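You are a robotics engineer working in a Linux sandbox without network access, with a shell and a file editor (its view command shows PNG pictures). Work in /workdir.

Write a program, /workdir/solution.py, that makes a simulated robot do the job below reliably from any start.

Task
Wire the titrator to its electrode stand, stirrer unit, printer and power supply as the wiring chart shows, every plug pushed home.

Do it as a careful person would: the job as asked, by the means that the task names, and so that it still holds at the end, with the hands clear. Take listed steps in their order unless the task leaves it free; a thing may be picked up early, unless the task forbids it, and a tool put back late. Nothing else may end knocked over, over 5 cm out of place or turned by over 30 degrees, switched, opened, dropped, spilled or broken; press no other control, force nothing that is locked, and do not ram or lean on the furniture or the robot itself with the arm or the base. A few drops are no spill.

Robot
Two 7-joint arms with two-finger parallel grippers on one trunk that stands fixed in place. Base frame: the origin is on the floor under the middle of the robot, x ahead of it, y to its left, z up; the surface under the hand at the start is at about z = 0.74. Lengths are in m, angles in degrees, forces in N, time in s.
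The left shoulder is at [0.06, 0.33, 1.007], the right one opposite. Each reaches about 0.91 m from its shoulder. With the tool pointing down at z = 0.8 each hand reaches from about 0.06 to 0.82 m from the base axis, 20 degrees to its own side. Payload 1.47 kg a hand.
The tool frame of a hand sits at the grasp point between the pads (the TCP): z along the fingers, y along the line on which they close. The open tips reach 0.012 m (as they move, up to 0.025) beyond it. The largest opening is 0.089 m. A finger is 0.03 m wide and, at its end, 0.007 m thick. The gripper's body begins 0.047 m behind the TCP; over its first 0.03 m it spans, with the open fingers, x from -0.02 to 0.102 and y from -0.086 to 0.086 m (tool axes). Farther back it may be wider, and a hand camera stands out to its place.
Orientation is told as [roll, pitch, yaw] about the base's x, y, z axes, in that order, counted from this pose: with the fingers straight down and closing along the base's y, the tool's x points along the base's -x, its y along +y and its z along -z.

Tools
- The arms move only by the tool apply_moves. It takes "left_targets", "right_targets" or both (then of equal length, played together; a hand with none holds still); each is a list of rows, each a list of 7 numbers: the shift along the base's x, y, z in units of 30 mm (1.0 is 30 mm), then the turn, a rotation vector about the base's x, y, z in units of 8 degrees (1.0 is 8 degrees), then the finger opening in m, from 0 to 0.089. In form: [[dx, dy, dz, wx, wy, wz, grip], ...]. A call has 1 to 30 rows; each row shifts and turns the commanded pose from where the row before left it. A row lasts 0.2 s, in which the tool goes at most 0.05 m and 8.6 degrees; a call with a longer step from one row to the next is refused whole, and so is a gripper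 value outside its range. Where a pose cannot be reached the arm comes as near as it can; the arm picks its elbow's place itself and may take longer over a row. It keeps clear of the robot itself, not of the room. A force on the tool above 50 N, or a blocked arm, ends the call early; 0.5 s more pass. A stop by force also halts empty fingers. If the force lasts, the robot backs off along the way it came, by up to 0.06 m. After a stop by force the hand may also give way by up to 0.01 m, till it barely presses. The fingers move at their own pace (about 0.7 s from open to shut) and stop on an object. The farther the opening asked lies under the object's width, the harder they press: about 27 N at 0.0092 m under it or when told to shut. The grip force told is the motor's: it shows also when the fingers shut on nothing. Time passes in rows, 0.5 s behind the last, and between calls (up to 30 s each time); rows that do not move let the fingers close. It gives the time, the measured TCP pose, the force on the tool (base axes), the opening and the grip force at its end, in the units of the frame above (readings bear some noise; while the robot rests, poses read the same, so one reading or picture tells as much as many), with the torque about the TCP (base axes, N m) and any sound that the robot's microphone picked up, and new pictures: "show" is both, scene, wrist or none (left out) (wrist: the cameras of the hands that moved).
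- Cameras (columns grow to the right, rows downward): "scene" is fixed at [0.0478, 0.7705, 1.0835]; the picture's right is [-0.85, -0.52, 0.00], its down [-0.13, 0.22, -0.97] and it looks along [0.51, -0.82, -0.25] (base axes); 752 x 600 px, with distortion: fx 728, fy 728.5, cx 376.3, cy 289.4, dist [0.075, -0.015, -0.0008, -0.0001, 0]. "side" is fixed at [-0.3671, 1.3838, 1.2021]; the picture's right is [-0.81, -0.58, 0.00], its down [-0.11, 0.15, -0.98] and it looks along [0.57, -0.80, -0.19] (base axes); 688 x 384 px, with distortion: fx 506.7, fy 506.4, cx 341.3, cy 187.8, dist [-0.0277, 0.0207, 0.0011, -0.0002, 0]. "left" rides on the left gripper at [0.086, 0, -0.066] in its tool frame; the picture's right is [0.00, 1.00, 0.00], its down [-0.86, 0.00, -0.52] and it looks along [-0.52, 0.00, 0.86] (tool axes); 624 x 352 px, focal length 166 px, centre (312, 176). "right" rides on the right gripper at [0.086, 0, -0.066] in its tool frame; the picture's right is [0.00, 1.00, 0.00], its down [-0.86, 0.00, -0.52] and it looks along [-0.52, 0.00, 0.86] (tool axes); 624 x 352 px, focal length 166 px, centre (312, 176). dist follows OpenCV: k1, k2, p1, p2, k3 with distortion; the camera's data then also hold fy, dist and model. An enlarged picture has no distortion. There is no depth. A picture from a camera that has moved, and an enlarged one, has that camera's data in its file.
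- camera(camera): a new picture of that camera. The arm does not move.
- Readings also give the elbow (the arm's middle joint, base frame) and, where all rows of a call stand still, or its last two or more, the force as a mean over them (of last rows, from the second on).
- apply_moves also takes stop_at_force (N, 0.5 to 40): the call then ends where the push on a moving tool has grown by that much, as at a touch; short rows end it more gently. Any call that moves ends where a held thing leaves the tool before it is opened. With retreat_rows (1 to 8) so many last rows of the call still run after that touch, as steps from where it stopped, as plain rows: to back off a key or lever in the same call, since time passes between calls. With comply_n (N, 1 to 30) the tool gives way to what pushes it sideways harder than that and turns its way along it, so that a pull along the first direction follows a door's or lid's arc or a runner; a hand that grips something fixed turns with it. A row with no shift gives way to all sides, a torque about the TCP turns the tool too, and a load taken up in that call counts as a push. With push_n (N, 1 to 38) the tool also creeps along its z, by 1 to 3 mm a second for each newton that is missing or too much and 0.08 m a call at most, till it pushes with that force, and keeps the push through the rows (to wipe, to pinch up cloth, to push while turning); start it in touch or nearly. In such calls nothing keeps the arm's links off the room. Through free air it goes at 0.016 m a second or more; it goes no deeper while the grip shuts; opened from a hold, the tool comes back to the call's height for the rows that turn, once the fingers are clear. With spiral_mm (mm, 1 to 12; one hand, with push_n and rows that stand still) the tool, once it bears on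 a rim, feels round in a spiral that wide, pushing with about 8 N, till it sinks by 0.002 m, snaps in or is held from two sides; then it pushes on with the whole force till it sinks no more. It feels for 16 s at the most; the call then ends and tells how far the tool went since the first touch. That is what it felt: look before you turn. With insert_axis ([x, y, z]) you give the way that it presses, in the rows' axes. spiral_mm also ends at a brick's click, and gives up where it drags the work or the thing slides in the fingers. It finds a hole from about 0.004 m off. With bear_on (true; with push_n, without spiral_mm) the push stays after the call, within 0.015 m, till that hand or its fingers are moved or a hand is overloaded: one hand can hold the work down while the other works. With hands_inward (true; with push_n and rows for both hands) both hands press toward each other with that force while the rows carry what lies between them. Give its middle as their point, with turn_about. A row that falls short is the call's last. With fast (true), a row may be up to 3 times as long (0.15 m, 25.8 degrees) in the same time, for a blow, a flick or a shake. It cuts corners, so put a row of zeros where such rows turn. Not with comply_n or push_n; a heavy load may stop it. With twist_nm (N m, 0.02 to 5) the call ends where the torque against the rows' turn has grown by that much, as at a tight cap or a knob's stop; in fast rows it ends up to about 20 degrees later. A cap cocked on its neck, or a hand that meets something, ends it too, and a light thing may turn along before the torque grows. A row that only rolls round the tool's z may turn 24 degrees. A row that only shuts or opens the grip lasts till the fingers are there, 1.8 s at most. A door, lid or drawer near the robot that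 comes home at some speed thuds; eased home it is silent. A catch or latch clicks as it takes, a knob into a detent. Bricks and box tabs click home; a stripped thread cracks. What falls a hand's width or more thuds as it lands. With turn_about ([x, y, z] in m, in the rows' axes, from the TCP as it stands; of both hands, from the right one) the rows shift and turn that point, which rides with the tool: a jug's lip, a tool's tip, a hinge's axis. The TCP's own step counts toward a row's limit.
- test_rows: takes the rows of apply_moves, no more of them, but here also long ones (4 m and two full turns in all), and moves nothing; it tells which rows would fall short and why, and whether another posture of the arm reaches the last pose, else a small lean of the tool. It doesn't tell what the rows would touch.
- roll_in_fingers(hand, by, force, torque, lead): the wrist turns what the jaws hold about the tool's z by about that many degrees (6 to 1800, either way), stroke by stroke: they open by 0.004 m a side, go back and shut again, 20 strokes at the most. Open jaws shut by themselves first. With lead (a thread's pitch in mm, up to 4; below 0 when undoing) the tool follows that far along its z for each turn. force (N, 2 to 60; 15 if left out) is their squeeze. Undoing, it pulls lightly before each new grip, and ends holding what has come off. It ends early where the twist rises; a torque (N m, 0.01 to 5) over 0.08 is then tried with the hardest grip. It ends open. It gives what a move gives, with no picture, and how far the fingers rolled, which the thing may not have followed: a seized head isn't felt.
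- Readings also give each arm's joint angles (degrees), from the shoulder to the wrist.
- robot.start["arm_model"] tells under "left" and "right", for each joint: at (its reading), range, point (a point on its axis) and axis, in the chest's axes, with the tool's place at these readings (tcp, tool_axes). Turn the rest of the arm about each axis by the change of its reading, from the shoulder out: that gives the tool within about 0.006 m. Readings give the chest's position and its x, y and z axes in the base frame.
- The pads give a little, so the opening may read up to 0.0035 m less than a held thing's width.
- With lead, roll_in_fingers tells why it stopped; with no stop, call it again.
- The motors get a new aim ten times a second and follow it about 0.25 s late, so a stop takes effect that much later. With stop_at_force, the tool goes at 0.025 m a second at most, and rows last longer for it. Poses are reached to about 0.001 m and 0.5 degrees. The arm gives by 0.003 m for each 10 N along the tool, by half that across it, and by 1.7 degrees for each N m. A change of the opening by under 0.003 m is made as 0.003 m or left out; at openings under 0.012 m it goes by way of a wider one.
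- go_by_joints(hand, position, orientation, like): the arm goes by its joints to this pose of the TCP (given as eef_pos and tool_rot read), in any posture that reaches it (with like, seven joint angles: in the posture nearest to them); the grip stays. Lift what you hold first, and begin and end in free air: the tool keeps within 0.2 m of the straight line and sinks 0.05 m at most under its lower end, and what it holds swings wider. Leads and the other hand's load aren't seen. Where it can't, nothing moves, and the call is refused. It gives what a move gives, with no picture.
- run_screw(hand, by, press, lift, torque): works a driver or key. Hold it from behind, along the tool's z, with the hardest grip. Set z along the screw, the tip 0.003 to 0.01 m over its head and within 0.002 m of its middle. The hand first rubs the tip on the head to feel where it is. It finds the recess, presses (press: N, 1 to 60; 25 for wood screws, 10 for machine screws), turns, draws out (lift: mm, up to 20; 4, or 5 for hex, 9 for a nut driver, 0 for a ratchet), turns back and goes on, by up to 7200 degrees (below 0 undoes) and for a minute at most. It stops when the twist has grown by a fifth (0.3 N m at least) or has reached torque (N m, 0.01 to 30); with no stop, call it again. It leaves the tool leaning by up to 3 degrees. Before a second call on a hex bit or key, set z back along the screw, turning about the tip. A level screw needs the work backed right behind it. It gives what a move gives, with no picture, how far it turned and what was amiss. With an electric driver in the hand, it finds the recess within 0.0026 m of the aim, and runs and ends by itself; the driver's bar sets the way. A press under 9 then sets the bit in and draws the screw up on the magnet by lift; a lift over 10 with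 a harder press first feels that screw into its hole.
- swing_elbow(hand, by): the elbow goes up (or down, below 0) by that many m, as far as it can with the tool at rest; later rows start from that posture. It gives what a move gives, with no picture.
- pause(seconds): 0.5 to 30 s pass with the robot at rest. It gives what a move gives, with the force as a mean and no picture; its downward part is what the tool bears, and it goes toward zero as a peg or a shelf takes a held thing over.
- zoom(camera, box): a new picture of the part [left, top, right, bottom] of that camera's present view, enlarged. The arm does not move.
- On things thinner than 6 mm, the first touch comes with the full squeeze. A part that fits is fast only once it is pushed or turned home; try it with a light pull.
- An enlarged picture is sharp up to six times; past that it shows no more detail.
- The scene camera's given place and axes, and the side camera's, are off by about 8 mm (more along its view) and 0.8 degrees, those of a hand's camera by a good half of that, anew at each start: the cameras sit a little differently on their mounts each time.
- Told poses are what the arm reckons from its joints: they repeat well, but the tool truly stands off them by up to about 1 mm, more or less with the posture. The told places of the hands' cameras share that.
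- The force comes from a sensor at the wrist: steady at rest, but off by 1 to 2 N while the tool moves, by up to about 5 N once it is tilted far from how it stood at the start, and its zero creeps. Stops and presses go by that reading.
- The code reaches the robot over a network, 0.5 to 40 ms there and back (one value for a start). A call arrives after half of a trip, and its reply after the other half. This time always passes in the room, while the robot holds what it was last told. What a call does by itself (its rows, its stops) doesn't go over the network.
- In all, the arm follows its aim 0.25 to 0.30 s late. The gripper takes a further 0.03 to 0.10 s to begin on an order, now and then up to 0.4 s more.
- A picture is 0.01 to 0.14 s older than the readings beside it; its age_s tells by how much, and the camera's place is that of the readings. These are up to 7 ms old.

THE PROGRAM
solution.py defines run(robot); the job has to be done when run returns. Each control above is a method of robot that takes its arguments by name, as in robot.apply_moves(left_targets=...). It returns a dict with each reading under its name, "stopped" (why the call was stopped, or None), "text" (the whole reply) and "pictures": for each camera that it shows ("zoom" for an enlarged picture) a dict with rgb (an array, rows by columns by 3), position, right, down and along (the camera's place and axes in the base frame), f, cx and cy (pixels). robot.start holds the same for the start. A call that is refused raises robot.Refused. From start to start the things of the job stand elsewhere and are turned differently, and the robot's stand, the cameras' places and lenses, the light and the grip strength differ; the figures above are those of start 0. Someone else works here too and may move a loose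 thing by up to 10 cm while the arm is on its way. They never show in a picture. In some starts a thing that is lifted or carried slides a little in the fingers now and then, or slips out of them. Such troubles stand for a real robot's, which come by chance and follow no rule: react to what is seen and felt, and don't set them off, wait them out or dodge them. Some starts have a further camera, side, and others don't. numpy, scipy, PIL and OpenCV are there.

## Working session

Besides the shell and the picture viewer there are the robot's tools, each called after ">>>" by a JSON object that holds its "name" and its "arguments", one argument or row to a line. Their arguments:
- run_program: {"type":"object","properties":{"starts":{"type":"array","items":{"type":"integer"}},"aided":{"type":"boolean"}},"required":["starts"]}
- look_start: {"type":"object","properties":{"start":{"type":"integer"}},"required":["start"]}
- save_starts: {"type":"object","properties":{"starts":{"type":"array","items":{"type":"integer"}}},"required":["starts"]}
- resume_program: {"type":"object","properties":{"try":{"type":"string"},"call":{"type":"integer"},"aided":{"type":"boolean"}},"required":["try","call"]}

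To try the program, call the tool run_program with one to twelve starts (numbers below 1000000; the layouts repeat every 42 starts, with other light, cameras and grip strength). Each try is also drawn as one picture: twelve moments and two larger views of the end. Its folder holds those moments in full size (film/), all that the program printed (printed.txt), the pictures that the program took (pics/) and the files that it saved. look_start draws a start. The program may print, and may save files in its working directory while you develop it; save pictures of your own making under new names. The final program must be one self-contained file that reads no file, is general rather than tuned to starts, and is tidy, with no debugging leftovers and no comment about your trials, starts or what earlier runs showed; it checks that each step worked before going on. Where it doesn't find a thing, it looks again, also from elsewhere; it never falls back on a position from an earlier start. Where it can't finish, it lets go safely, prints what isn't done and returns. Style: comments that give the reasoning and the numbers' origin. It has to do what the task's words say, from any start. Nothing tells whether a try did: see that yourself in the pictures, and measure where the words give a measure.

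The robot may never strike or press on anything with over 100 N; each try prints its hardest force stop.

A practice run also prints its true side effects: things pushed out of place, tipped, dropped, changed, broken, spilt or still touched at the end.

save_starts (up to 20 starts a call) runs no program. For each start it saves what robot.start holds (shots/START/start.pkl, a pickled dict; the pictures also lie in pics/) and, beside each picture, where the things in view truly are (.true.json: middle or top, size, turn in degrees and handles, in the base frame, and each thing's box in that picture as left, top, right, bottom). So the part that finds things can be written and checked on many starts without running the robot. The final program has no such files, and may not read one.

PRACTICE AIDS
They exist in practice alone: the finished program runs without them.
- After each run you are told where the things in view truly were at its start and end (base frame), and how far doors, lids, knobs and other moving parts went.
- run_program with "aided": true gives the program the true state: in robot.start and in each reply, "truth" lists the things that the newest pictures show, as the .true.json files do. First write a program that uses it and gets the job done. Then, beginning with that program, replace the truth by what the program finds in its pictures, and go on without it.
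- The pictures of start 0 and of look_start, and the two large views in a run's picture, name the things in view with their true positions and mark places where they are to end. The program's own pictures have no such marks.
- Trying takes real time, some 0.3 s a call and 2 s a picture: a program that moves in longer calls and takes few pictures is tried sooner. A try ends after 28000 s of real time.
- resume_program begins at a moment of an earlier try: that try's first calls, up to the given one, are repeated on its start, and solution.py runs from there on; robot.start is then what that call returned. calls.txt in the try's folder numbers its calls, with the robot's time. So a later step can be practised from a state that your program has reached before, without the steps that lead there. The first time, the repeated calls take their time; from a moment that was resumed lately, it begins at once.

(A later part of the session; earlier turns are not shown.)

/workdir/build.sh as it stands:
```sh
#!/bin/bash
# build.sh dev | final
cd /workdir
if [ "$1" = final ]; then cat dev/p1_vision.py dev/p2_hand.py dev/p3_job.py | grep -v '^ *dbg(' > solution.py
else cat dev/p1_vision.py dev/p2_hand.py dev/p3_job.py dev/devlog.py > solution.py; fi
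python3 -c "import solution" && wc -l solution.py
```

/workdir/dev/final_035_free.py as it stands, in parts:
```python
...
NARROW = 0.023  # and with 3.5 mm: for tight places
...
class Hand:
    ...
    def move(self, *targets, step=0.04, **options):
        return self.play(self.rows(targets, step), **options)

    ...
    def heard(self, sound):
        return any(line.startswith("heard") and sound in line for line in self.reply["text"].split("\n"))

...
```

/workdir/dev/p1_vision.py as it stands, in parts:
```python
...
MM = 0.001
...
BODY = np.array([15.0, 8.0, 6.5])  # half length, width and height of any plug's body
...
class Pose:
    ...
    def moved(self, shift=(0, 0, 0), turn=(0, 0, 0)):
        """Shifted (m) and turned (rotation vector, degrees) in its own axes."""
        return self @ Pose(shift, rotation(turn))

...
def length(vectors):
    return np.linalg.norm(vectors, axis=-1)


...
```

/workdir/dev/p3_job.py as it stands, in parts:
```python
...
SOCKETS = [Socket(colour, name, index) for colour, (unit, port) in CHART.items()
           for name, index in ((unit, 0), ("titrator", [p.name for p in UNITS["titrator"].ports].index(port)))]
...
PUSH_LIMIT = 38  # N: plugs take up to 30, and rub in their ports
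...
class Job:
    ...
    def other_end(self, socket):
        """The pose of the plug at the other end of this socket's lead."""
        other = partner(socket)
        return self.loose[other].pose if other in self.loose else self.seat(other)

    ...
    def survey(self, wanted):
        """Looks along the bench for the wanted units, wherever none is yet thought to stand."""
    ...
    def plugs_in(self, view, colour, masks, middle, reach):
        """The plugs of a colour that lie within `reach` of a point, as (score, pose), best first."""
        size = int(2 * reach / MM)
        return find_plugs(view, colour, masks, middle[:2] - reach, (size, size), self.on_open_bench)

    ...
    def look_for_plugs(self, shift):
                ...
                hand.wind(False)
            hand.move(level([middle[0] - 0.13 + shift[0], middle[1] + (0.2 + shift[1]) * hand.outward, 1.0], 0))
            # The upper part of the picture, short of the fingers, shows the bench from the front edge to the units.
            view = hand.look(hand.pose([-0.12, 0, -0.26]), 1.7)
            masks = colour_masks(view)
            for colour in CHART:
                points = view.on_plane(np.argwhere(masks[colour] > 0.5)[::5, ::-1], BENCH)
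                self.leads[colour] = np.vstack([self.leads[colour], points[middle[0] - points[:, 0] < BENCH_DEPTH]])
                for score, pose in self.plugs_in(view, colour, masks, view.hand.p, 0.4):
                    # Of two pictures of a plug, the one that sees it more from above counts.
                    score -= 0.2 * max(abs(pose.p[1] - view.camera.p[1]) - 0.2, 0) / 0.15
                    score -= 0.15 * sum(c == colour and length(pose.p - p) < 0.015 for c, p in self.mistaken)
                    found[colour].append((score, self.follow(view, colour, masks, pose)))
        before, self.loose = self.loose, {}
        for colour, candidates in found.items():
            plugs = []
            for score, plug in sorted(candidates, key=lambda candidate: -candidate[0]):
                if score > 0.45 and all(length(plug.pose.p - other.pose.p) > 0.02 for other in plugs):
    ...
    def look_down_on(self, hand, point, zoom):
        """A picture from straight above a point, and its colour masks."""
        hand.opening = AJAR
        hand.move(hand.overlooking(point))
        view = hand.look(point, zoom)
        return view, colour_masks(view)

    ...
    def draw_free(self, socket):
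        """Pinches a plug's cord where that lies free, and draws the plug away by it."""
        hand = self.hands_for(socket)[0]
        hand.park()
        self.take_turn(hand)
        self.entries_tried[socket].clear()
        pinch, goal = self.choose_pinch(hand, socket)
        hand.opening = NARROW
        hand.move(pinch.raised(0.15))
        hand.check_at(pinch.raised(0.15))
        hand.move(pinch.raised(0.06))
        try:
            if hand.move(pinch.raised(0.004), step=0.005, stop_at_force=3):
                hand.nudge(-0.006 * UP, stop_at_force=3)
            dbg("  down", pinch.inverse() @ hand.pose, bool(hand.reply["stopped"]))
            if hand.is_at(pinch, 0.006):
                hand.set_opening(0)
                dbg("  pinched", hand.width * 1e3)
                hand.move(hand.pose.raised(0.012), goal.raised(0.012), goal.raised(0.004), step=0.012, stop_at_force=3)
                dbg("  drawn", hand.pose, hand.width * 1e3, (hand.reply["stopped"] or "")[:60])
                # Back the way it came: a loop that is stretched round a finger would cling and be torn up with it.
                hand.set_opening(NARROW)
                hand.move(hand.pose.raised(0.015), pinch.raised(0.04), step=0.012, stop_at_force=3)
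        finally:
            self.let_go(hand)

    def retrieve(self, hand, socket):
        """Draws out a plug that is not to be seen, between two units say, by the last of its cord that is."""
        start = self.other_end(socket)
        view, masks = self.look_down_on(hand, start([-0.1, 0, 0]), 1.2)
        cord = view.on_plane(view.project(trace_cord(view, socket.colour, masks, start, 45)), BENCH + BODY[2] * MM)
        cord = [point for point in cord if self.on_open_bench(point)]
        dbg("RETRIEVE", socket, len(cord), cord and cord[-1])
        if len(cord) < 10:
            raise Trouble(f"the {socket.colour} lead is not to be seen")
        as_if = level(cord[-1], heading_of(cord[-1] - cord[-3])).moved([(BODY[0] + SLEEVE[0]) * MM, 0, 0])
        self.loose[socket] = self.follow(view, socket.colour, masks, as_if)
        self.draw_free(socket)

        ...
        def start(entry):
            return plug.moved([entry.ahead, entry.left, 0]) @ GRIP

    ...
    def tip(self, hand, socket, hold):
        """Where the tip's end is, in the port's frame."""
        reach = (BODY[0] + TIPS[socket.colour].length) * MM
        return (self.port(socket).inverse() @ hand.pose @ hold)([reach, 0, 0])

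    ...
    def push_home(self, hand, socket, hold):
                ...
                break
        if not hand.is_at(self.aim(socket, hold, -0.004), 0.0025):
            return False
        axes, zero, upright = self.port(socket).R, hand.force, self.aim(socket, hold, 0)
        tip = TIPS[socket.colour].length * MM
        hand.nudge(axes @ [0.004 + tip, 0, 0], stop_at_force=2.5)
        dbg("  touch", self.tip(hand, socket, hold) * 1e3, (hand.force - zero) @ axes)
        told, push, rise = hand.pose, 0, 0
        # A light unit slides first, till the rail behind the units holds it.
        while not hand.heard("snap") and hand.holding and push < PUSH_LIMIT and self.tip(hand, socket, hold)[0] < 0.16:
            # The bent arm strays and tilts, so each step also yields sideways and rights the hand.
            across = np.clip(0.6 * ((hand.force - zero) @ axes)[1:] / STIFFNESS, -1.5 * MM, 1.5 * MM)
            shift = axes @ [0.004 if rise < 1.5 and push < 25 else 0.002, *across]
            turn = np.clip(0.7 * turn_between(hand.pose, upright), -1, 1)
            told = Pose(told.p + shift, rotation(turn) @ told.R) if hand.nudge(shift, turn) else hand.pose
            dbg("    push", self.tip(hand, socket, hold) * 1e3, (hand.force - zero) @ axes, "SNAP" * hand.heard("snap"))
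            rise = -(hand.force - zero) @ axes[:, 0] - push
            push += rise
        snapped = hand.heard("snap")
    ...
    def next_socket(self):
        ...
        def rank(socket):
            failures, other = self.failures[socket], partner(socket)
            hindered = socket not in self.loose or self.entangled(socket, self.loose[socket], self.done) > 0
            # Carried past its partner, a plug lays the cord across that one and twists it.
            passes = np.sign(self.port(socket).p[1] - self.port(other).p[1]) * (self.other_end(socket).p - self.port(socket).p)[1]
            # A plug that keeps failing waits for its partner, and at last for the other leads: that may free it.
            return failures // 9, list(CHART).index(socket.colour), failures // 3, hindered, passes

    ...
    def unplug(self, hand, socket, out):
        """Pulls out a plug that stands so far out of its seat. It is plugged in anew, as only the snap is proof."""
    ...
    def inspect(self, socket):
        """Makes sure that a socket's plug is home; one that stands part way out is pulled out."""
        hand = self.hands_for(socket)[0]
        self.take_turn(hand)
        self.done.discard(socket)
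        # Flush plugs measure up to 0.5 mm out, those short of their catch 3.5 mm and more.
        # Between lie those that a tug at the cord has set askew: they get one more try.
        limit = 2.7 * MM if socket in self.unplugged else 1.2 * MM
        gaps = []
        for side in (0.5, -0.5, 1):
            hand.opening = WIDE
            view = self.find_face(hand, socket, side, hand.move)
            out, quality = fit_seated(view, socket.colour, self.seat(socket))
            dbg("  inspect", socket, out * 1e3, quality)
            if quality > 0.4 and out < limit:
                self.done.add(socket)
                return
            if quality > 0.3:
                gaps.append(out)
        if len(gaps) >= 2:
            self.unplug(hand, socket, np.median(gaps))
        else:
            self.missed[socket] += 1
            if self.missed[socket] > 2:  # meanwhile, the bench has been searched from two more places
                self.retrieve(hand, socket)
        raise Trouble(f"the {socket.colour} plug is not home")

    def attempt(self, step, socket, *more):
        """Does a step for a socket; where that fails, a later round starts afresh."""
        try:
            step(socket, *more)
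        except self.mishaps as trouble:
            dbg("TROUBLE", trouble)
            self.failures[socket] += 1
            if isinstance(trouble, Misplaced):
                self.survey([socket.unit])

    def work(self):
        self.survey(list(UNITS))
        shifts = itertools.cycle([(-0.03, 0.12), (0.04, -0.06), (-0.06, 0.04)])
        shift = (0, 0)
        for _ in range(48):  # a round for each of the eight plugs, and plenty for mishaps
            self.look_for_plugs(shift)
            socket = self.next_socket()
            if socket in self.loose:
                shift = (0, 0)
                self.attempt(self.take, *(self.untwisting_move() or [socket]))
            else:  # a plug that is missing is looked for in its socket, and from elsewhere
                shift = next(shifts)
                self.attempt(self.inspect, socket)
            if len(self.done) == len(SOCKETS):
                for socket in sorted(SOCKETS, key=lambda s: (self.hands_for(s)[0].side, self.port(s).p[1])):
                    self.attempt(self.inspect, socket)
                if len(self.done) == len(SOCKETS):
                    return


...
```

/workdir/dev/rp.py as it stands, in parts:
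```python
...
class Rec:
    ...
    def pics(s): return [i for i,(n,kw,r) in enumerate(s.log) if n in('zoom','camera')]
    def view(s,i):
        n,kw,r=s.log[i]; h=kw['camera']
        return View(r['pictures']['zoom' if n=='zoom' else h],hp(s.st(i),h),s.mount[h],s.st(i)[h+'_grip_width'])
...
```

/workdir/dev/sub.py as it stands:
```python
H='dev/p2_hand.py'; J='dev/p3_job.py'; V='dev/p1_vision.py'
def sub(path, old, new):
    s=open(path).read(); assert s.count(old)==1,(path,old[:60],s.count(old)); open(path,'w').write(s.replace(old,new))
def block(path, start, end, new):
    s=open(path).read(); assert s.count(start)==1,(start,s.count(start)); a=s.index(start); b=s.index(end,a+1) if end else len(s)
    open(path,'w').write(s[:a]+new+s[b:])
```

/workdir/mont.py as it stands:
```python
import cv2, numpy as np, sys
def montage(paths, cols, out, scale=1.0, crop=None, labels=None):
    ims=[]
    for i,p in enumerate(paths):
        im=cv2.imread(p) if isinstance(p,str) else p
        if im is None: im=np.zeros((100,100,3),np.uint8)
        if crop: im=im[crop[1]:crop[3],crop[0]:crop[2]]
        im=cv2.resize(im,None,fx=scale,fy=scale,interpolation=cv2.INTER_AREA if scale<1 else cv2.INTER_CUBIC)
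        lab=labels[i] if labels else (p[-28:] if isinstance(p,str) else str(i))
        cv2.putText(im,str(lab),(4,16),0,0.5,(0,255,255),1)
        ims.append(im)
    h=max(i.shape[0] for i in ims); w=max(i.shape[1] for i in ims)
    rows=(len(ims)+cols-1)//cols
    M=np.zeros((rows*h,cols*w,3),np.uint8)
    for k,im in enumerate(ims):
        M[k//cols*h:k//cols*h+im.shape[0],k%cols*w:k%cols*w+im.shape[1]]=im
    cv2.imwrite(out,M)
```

```bash
cd /workdir && awk -F'[][]' '$2>=186' runs/036_start253/dbg.txt | grep "CONNECT\|TROUBLE\|DRAW\|drawn\|pinched\|pushed\|lay down\|light\|hold\|entry" | cut -c1-170; python3 - <<'E'
import sys; sys.path.insert(0,'dev')
from rp import *
R=Rec('036_start253')
print([i for i in R.pics() if i>150])
E
```

```text
[186] CONNECT yel>tit [574.5 95.4 746.5|0.0 0.0 30.0] failures 2 wound 0 goal None
[192] entry [0. 0. 30.] 0 direct 0 solid 0
[197] TROUBLE the yellow plug has moved
[201] CONNECT yel>sti [521.3 389.9 746.5|0.0 0.0 70.0] failures 0 wound 0 goal None
[207] entry [24. 0. 30.] 4 direct 262 solid 0
[213] light 16.00 2.00
[217] hold 16.00 [9.4 0.0 -22.8|-0.0 -0.3 0.1] 0.96
[222] hold 16.00 [9.2 0.1 -22.9|-0.0 -2.1 0.2] 1.00
[233] pushed True 8.73 slid -0.37
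[240] CONNECT yel>tit [577.9 95.0 746.5|0.0 0.0 30.0] failures 3 wound 0 goal None
[245] DRAW left yel>tit [577.9 95.0 746.5|0.0 0.0 30.0] wound 0 at 2 cost 8 [538.0 76.6 765.0|0.0 0.0 -2.0] to [473.86 46.56 746.5]
[250] pinched 3.00
[251] drawn [474.3 46.3 769.2|-0.3 0.3 -2.1] 3.00 
[255] TROUBLE the yellow plug lies badly
[259] CONNECT yel>tit [520.8 32.3 746.5|0.0 0.0 -20.0] failures 4 wound 0 goal None
[265] entry [0. 0. 30.] 0 direct 0 solid 0
[271] light 19.80 16.50
[274] TROUBLE the yellow plug is not squarely in the fingers
[278] CONNECT yel>tit [521.2 34.7 746.5|0.0 0.0 -20.0] failures 5 wound 0 goal None
[284] entry [-12. 0. 30.] 0 direct 0 solid 0
[290] light 18.60 17.90
[293] TROUBLE the yellow plug is not squarely in the fingers
[297] CONNECT yel>tit [521.8 36.0 746.5|0.0 0.0 -20.0] failures 6 wound 0 goal None
[302] DRAW left yel>tit [521.8 36.0 746.5|0.0 0.0 -20.0] wound 0 at 3 cost 34 [471.3 57.4 765.0|0.0 0.0 -28.0] to [443.86 127.36 746.5]
[307] pinched 2.70
[308] drawn [444.0 128.0 769.4|-0.1 0.1 -28.0] 2.70 
[312] TROUBLE the yellow plug lies badly
[316] CONNECT yel>tit [500.8 119.6 746.5|0.0 0.0 30.0] failures 7 wound 0 goal None
[322] entry [-12. 0. 30.] 6 direct 90 solid 0
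[328] light 16.30 17.80
[333] hold 16.00 [20.5 0.0 -22.6|-0.2 -2.1 0.4] 0.92
[333] lay down [503.9 183.7 746.5|0.0 0.0 0.0]
[339] TROUBLE the yellow plug has slid in the fingers
[343] CONNECT yel>tit [531.0 285.2 746.5|0.0 0.0 120.0] failures 8 wound 0 goal None
[349] entry None None direct 186 solid 0
[355] DRAW left yel>tit [531.0 285.2 746.5|0.0 0.0 120.0] wound 0 at 10 cost 40 [562.2 168.3 765.0|0.0 0.0 72.0] to [503.86 98.3 746.5]
[360] TROUBLE there is no room beside the yellow plug
[364] CONNECT blu>tit [551.0 -141.0 746.5|0.0 0.0 -40.0] failures 0 wound 0 goal None
[370] entry [0. 0. 30.] 0 direct 0 solid 0
[376] light 16.00 1.80
[380] hold 16.00 [10.8 -0.0 -19.8|0.1 -0.3 -0.1] 1.00
[385] hold 16.00 [10.8 0.0 -19.8|0.1 -0.1 -0.1] 1.00
[395] pushed True 9.00 slid 0.44
[402] CONNECT blu>pri [520.7 -186.0 746.5|0.0 0.0 -40.0] failures 0 wound 0 goal None
[408] entry [0. 0. 30.] 0 direct 0 solid 0
[414] light 16.00 2.50
[418] hold 16.00 [10.5 -0.0 -20.5|-0.0 -0.3 -0.1] 1.00
[423] hold 16.00 [10.6 0.0 -20.4|-0.0 -0.0 -0.2] 1.00
[432] pushed True 7.90 slid -0.32
[439] CONNECT bla>pow [478.4 -81.0 746.5|0.0 0.0 -20.0] failures 0 wound 0 goal None
[445] entry [12. 0. 30.] 0 direct 111 solid 0
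[451] light 16.00 1.90
[455] hold 16.00 [9.8 0.0 -22.7|0.1 -1.5 0.0] 0.88
[460] hold 16.00 [9.8 -0.0 -22.7|0.0 -1.4 -0.0] 1.00
[470] pushed True 7.62 slid -1.01
[477] CONNECT bla>tit [506.5 -35.4 746.5|0.0 0.0 20.0] failures 0 wound 0 goal None
[483] entry [0. -32. 30.] 0 direct 222 solid 0
[489] light 16.00 2.50
[494] hold 16.00 [10.1 -0.0 -22.5|0.0 -1.4 -0.0] 0.96
[499] hold 16.00 [10.1 -0.0 -22.4|0.0 -1.7 0.0] 0.76
[509] pushed True 9.60 slid 0.33
[516] CONNECT yel>tit [531.5 284.9 746.5|0.0 0.0 120.0] failures 9 wound 0 goal None
[522] entry None None direct 185 solid 0
[528] DRAW left yel>tit [531.5 284.9 746.5|0.0 0.0 120.0] wound 1 at 12 cost 49 [551.2 155.1 765.0|0.0 0.0 26.0] to [468.97 85.06 746.5]
[533] TROUBLE there is no room beside the yellow plug
[537] CONNECT yel>tit [531.5 284.4 746.5|0.0 0.0 120.0] failures 10 wound 0 goal None
[543] entry None None direct 186 solid 0
[549] DRAW left yel>tit [531.5 284.4 746.5|0.0 0.0 120.0] wound 1 at 15 cost 60 [518.1 154.6 765.0|0.0 0.0 -26.0] to [458.97 54.56 746.5]
[554] pinched 2.70
[555] drawn [491.3 108.3 777.1|-0.1 0.2 -25.7] 2.70 stopped in row 8 (left hand): the force on the tool changed 
[559] TROUBLE there is no room beside the yellow plug
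[563] CONNECT yel>tit [552.3 221.2 746.5|0.0 0.0 110.0] failures 11 wound 0 goal None
[569] entry None None direct 52 solid 0
[575] DRAW left yel>tit [552.3 221.2 746.5|0.0 0.0 110.0] wound 0 at 8 cost 243 [545.7 120.0 765.0|0.0 0.0 62.0] to [478.97 70.03 746.5]
[580] pinched 4.20
[581] drawn [539.6 114.4 781.0|-0.1 -0.4 62.2] 3.40 stopped in row 4 (left hand): the force on the tool changed 
[585] TROUBLE there is no room beside the yellow plug
[589] CONNECT yel>tit [555.6 212.5 746.5|0.0 0.0 100.0] failures 12 wound 0 goal None
[595] entry None None direct 0 solid 0
[601] DRAW left yel>tit [555.6 212.5 746.5|0.0 0.0 100.0] wound 0 at 13 cost 117 [500.7 98.0 765.0|0.0 0.0 -26.0] to [438.97 27.98 746.5]
[606] pinched 2.70
[607] drawn [439.2 28.1 769.3|0.0 0.1 -26.2] 2.70 
[611] TROUBLE there is no room beside the yellow plug
[615] CONNECT yel>tit [560.8 95.1 746.5|0.0 0.0 50.0] failures 13 wound 0 goal None
[621] entry None None direct 0 solid 0
[627] DRAW left yel>tit [560.8 95.1 746.5|0.0 0.0 50.0] wound 0 at 2 cost 68 [531.0 61.7 765.0|0.0 0.0 30.0] to [468.97 31.7 746.5]
[632] pinched 2.70
[633] drawn [468.6 32.2 767.6|0.5 -0.2 30.0] 2.70 
[637] TROUBLE there is no room beside the yellow plug
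[641] CONNECT yel>tit [511.5 32.6 746.5|0.0 0.0 0.0] failures 14 wound 0 goal None
[647] entry [0. 0. 30.] 0 direct 0 solid 0
[653] light 16.00 2.50
[657] hold 16.00 [9.5 0.1 -21.0|-0.0 0.0 -0.0] 1.00
[662] hold 16.00 [9.1 0.1 -21.2|-0.0 -3.3 0.1] 1.00
[670] pushed True 6.20 slid 0.09
[165, 167, 173, 176, 184, 186, 192, 195, 199, 201, 207, 210, 217, 219, 222, 238, 240, 245, 257, 259, 265, 268, 276, 278, 284, 287, 295, 297, 302, 314, 316, 322, 325, 333, 341, 343, 349, 355, 362, 364, 370, 373, 380, 382, 385, 400, 402, 408, 411, 418, 420, 423, 437, 439, 445, 448, 455, 457, 460, 475, 477, 483, 486, 494, 496, 499, 514, 516, 522, 528, 535, 537, 543, 549, 561, 563, 569, 575, 587, 589, 595, 601, 613, 615, 621, 627, 639, 641, 647, 650, 657, 659, 662, 675, 677, 679, 681, 685, 687, 689, 691]
```

```bash
cd /workdir && rm -f v/m1.png; python3 dev/rp.py 036_start253 "[118,123,173,176,265,268,284,287,322,325,333,349]" 1
```

```text
(no output)
```

View /workdir/v/m1.png

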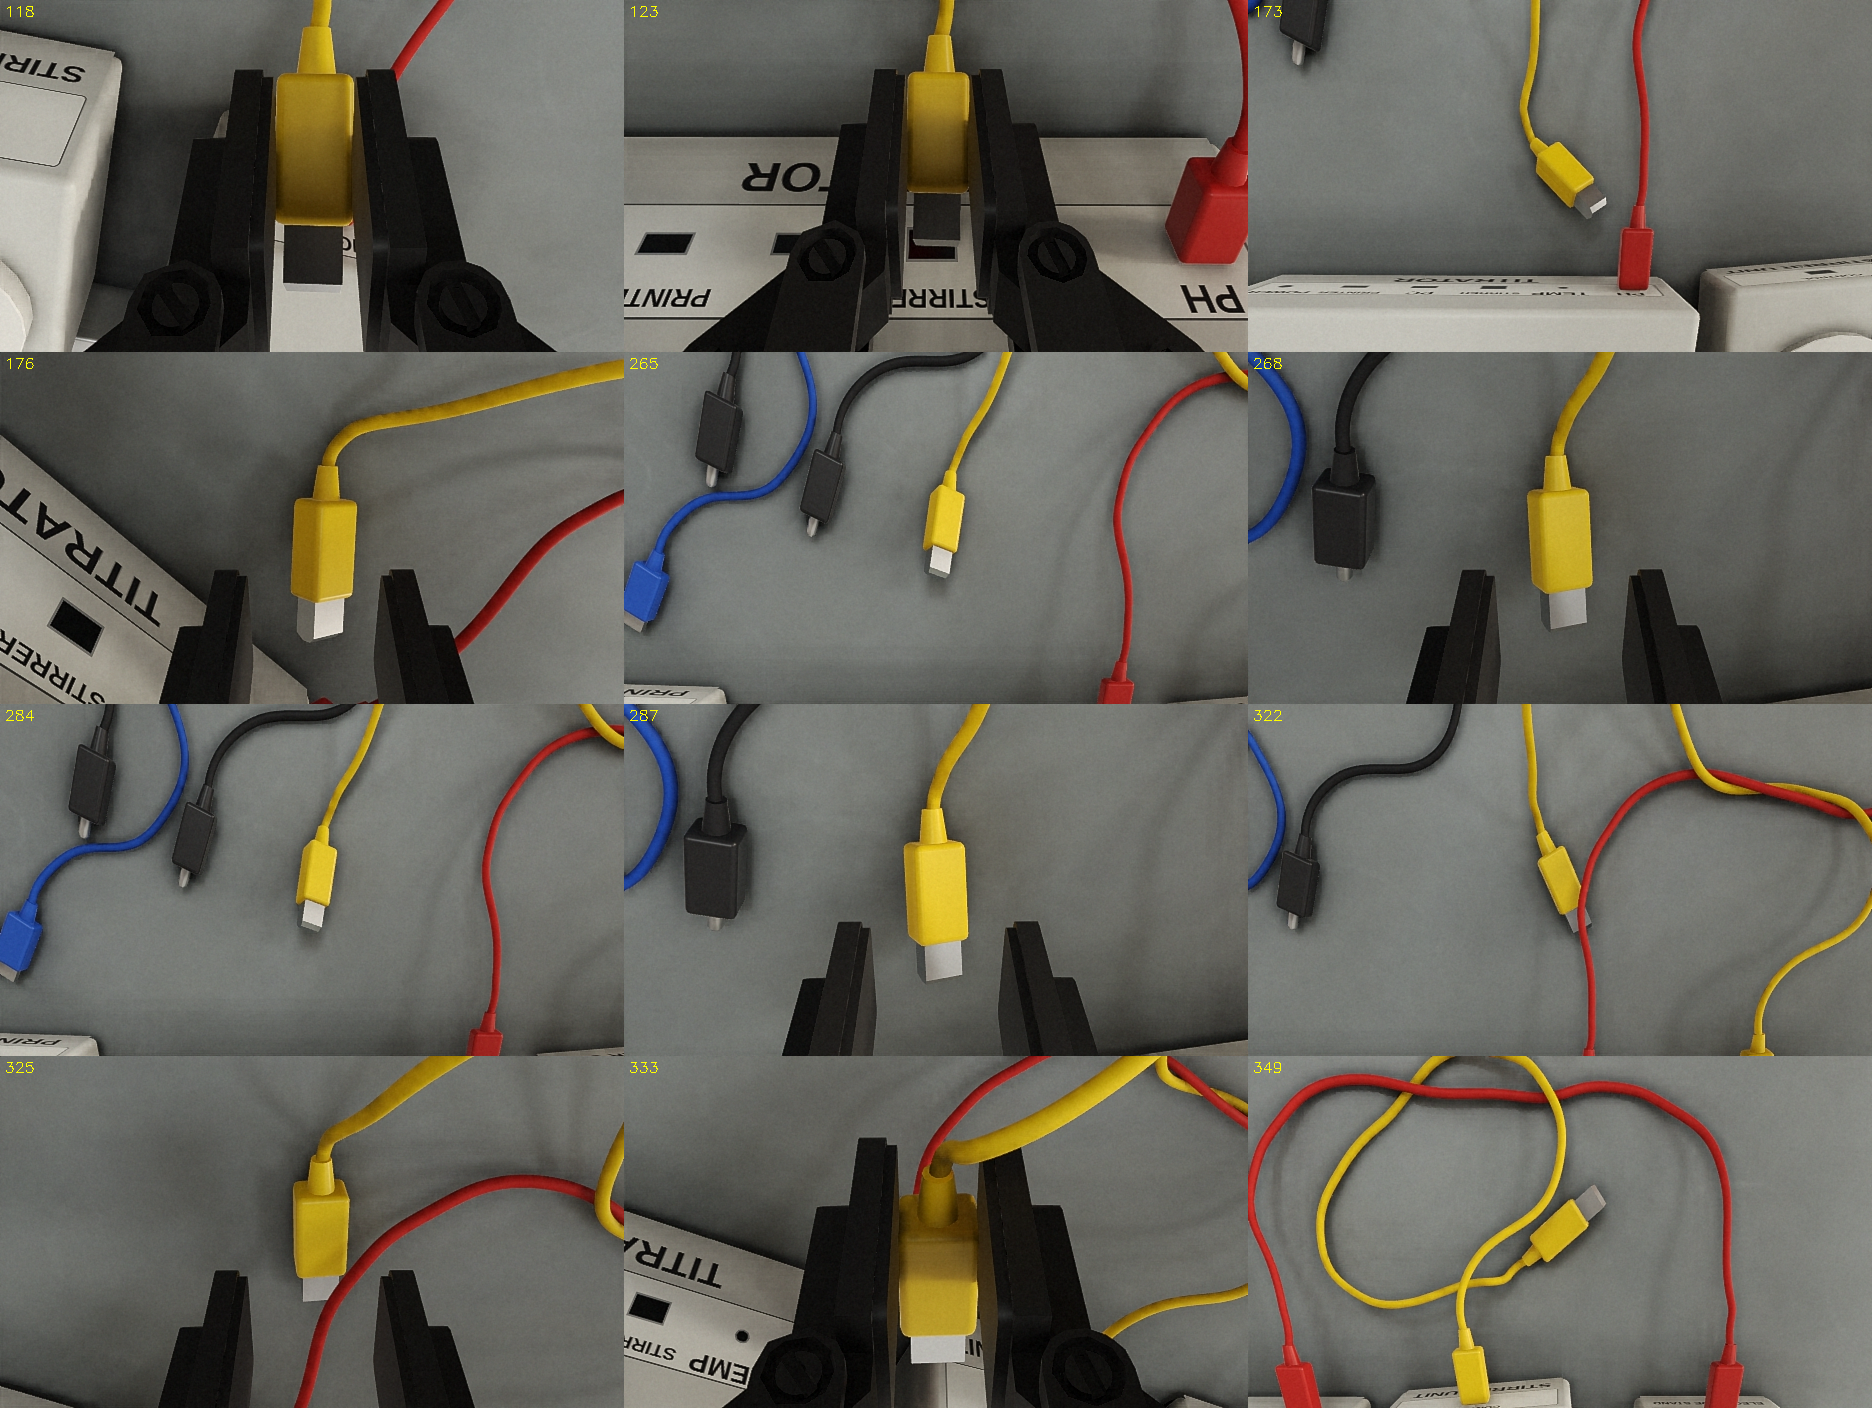

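```bash
cd /workdir && rm -f v/m1.png; python3 dev/rp.py 036_start255 "[254,256,290,292,327,329,353,355,391,393,424,478]" 1
```

```text
(no output)
```

View /workdir/v/m1.png

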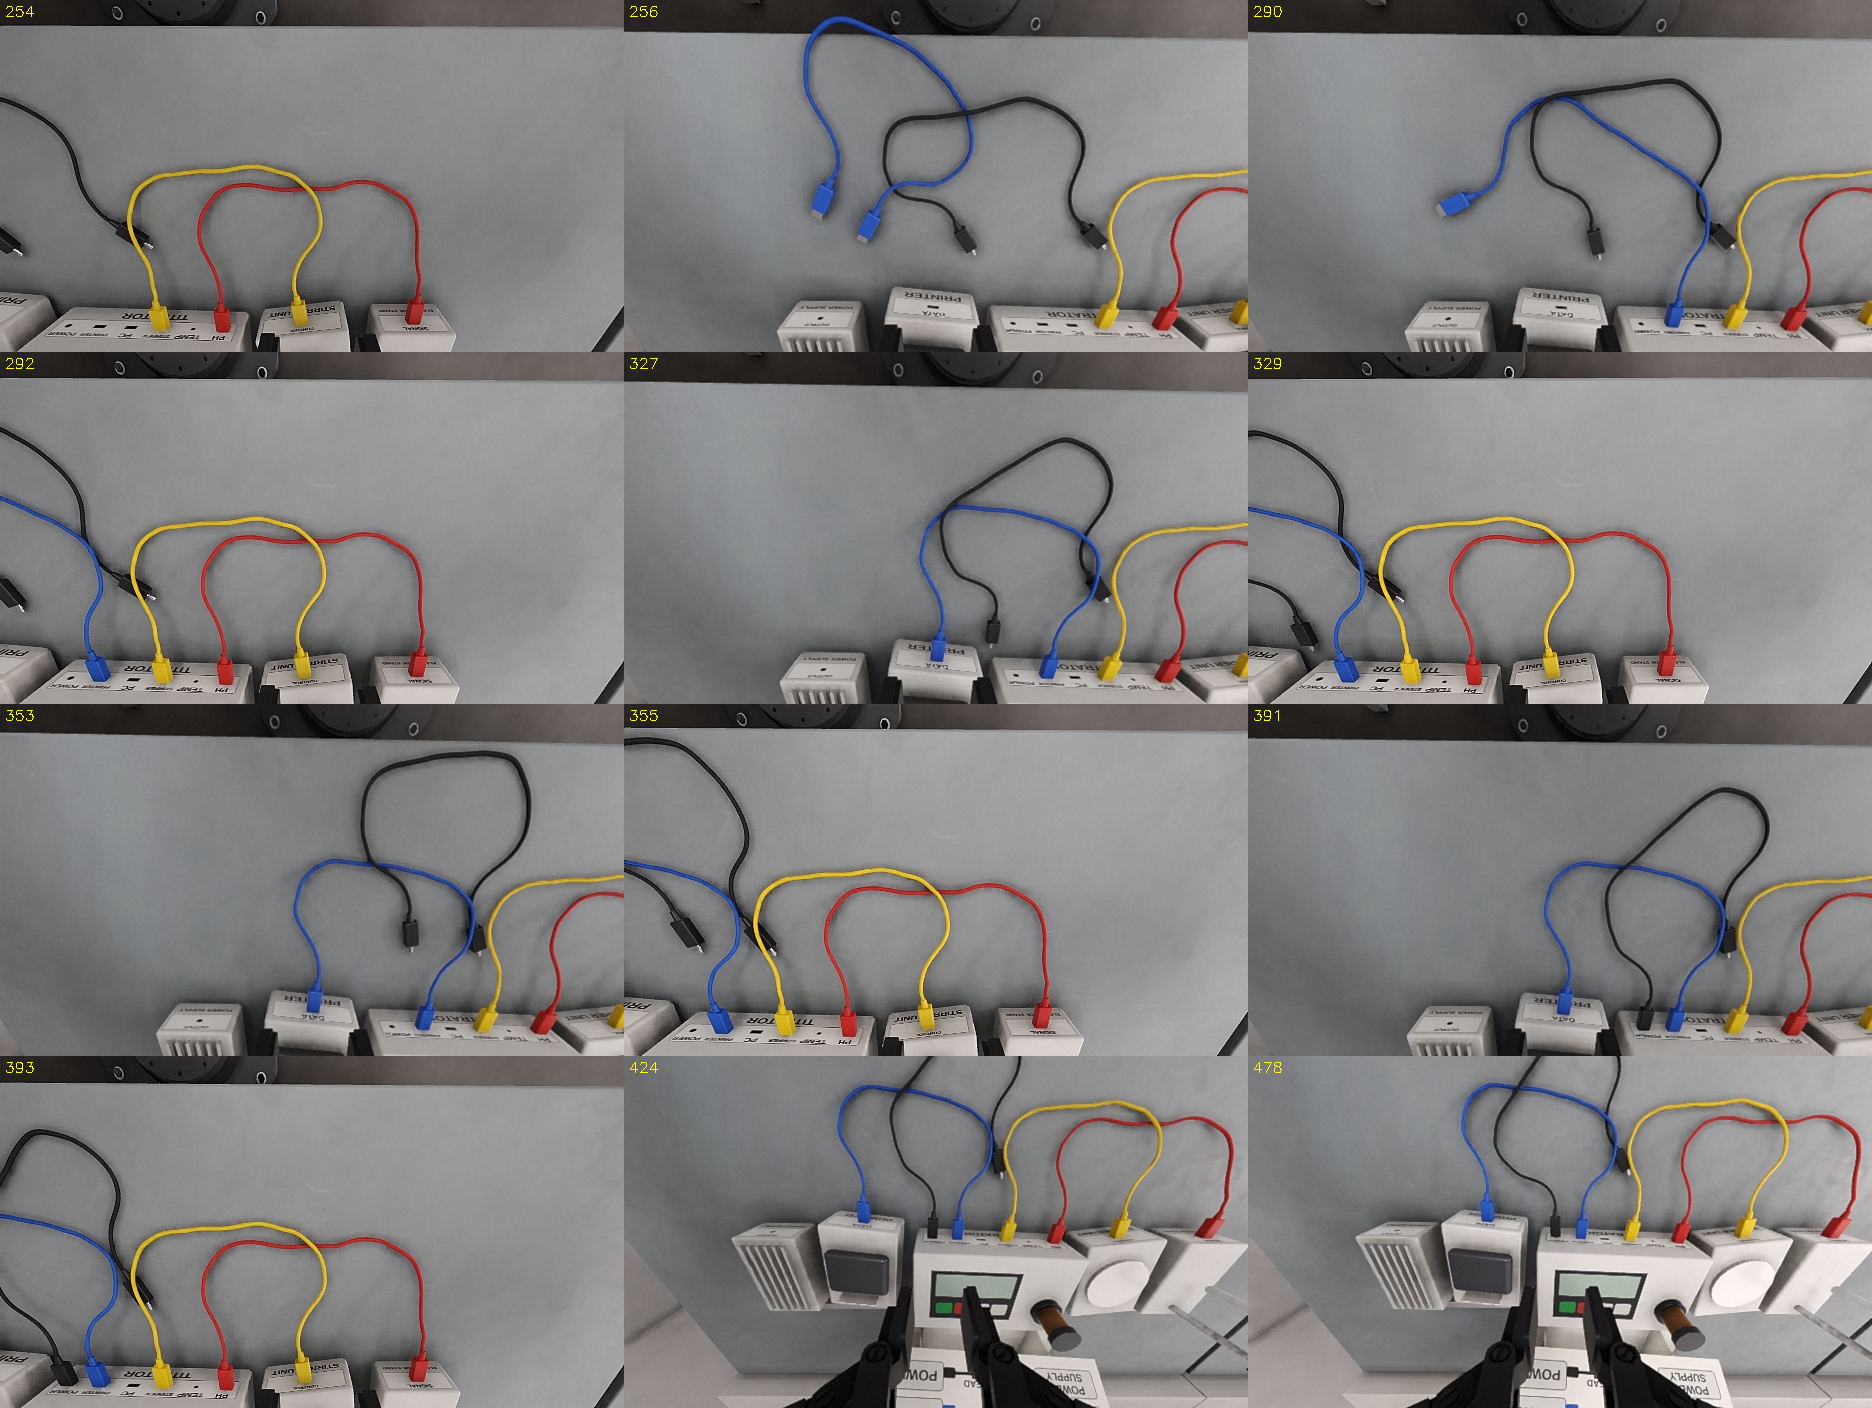

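```bash
cd /workdir && cp dev/p3_job.py dev/p3_job_036.py && PYTHONPATH=dev python3 - <<'E'
from sub import *
sub(J,'''                for score, pose in self.plugs_in(view, colour, masks, view.hand.p, 0.4):
''','''                # A plug that cords have come to cover is taken to lie where it did, till a closer look misses it.
                covered = [(0.48, plug.pose) for socket, plug in self.loose.items() if socket.colour == colour]
                for score, pose in self.plugs_in(view, colour, masks, view.hand.p, 0.4) + covered:
''')
sub(J,'''view, masks = self.look_down_on(hand, start([-0.1, 0, 0]), 1.2)''','''view, masks = self.look_down_on(hand, start([-0.17, 0, 0]), 1.2)''')
sub(J,'''        # A light unit slides first, till the rail behind the units holds it.
        while not hand.heard("snap") and hand.holding and push < PUSH_LIMIT and self.tip(hand, socket, hold)[0] < 0.16:
''','''        # A light unit may slide first, till the rail behind the units holds it. The titrator
        # stands firm up to 20 N, more than a plug needs: if it slides, the tip has missed its hole.
        deepest = tip + (0.012 if socket.unit == "titrator" else 0.15)
        while not hand.heard("snap") and hand.holding and push < PUSH_LIMIT:
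            if self.tip(hand, socket, hold)[0] > deepest:
                break
''')
sub(J,'''            # Carried past its partner, a plug lays the cord across that one and twists it.
            passes = np.sign(self.port(socket).p[1] - self.port(other).p[1]) * (self.other_end(socket).p - self.port(socket).p)[1]
''','''            # Carried past its partner, a plug lays the cord across that one and twists it.
            port = self.port(socket).p[1]
            passes = np.sign(port - self.port(other).p[1]) * (self.other_end(socket).p[1] - port)
''')
sub(J,'''        hand.opening = NARROW
        hand.move(grip.moved([-0.02, 0, 0.07]))
''','''        # It may stand askew, so the fingers (7 mm thick) open as far as the next plug lets them.
        nearest = min(length(self.port(other).p - self.port(socket).p) for other in SOCKETS if other != socket)
        hand.opening = min(2 * float(nearest - BODY[1] * MM - 0.011), 0.05)
        hand.move(grip.moved([-0.02, 0, 0.07]))
''')
sub(J,'''        if len(gaps) >= 2:
            self.unplug(hand, socket, np.median(gaps))
        else:
            self.missed[socket] += 1
            if self.missed[socket] > 2:  # meanwhile, the bench has been searched from two more places
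                self.retrieve(hand, socket)
''','''        self.missed[socket] += 1
        if len(gaps) >= 2 and self.missed[socket] % 3:
            self.unplug(hand, socket, np.median(gaps))
        elif self.missed[socket] > 2:  # by now, the fingers have failed twice, or the bench was searched twice more
            self.retrieve(hand, socket)
''')
sub(J,'''                self.survey([socket.unit])

''','''                self.survey([socket.unit])
        self.loose.pop(socket, None)

''')
sub(J,'for _ in range(48):','for _ in range(64):')
E
grep -n "def find_plugs" -A48 dev/p1_vision.py
```

```text
723:def find_plugs(view, colour, masks, corner, shape, allowed):
724-    """The plugs of a colour that lie in a patch of the bench, as (score, pose), best first."""
725-    flat = bench_map(view, masks[colour], corner, shape)
726-    # A cord is 4 mm thick and a plug at least 13: only plugs have points 4.5 mm inside.
727-    depth = cv2.distanceTransform((flat > 0.5).astype(np.uint8), cv2.DIST_L2, 5)
728-    depth = cv2.GaussianBlur(np.where(depth > 25, 0, depth), (0, 0), 2)
729-    peaks = np.argwhere((depth == cv2.dilate(depth, np.ones((13, 13)))) & (depth > 3.5))
730-    peaks = sorted(peaks, key=lambda k: abs(depth[tuple(k)] - 8))
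731-    places = [np.array([*(corner + k * MM), BENCH + BODY[2] * MM]) for k in peaks]
732-    tried = [match_plug(view, colour, masks, p) for p in [p for p in places if allowed(p)][:12]]
733-    found = []
734-    for score, pose in sorted(tried, key=lambda t: -t[0]):
735-        if all(length(pose.p - other.p) > 0.015 for _, other in found):
736-            found.append((score, pose))
737-    return found
738-
739-
740-def trace_cord(view, colour, masks, plug, steps):
741-    """Follows a lying plug's cord in steps of CORD_STEP, under other leads too; gives its points.
742-
743-    Several ways are followed at once, as it shows only later which is right at a crossing.
744-    """
745-    own, hiding = masks[colour], np.clip(sum(mask for other, mask in masks.items() if other != colour), 0, 1)
746-    if colour == "black":  # the shadow for 3 mm beside another cord is as dark
747-        own = own * (1 - 0.65 * cv2.dilate(hiding, disc(7 * view.pixels_per_mm(plug.p))))
748-    # A step on the cord's own colour gains, one on bare bench loses, one on another lead hardly loses.
749-    gain = np.maximum(own, 0.35 * hiding) - 0.4
750-    bends = np.arange(-40, 41, 4)
751-    ways, headings, totals = plug([[[-(BODY[0] + SLEEVE[0]) * MM, 0, 0]]]), np.array([plug.heading + 180]), np.zeros(1)
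752-    best = (0, ways[0])
753-    for _ in range(steps):
754-        old = np.repeat(np.arange(len(ways)), len(bends))
755-        headings = (headings[:, None] + bends).ravel()
756-        step = CORD_STEP * np.c_[np.cos(np.radians(headings)), np.sin(np.radians(headings)), 0 * headings]
757-        passed = ways[old, -1:] + step[:, None] * np.linspace(0.15, 1, 7)[:, None]
758-        # The cord is stiff: where it crosses itself it goes straight on.
759-        totals = ((totals[:, None] - 0.3 * (bends / 40) ** 2).ravel()
760-                  + sample(gain, view.project(passed), outside=-0.4).mean(1))
761-        # Of the ways that end alike, only the best goes on.
762-        ranked = np.argsort(-totals)
763-        ends = np.c_[passed[:, -1, :2] / 0.003, headings / 16].round()[ranked]
764-        kept = ranked[np.sort(np.unique(ends, axis=0, return_index=True)[1])[:60]]
765-        ways, headings, totals = np.hstack([ways[old], passed[:, -1:]])[kept], headings[kept], totals[kept]
766-        if totals[0] > best[0]:
767-            best = (totals[0], ways[0])
768-    return best[1]
769-
770-
771-def leads_along(view, colour, masks, cord):
```

```bash
cd /workdir && ./build.sh dev && python3 -c "import solution"
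```

```text
1758 solution.py
```

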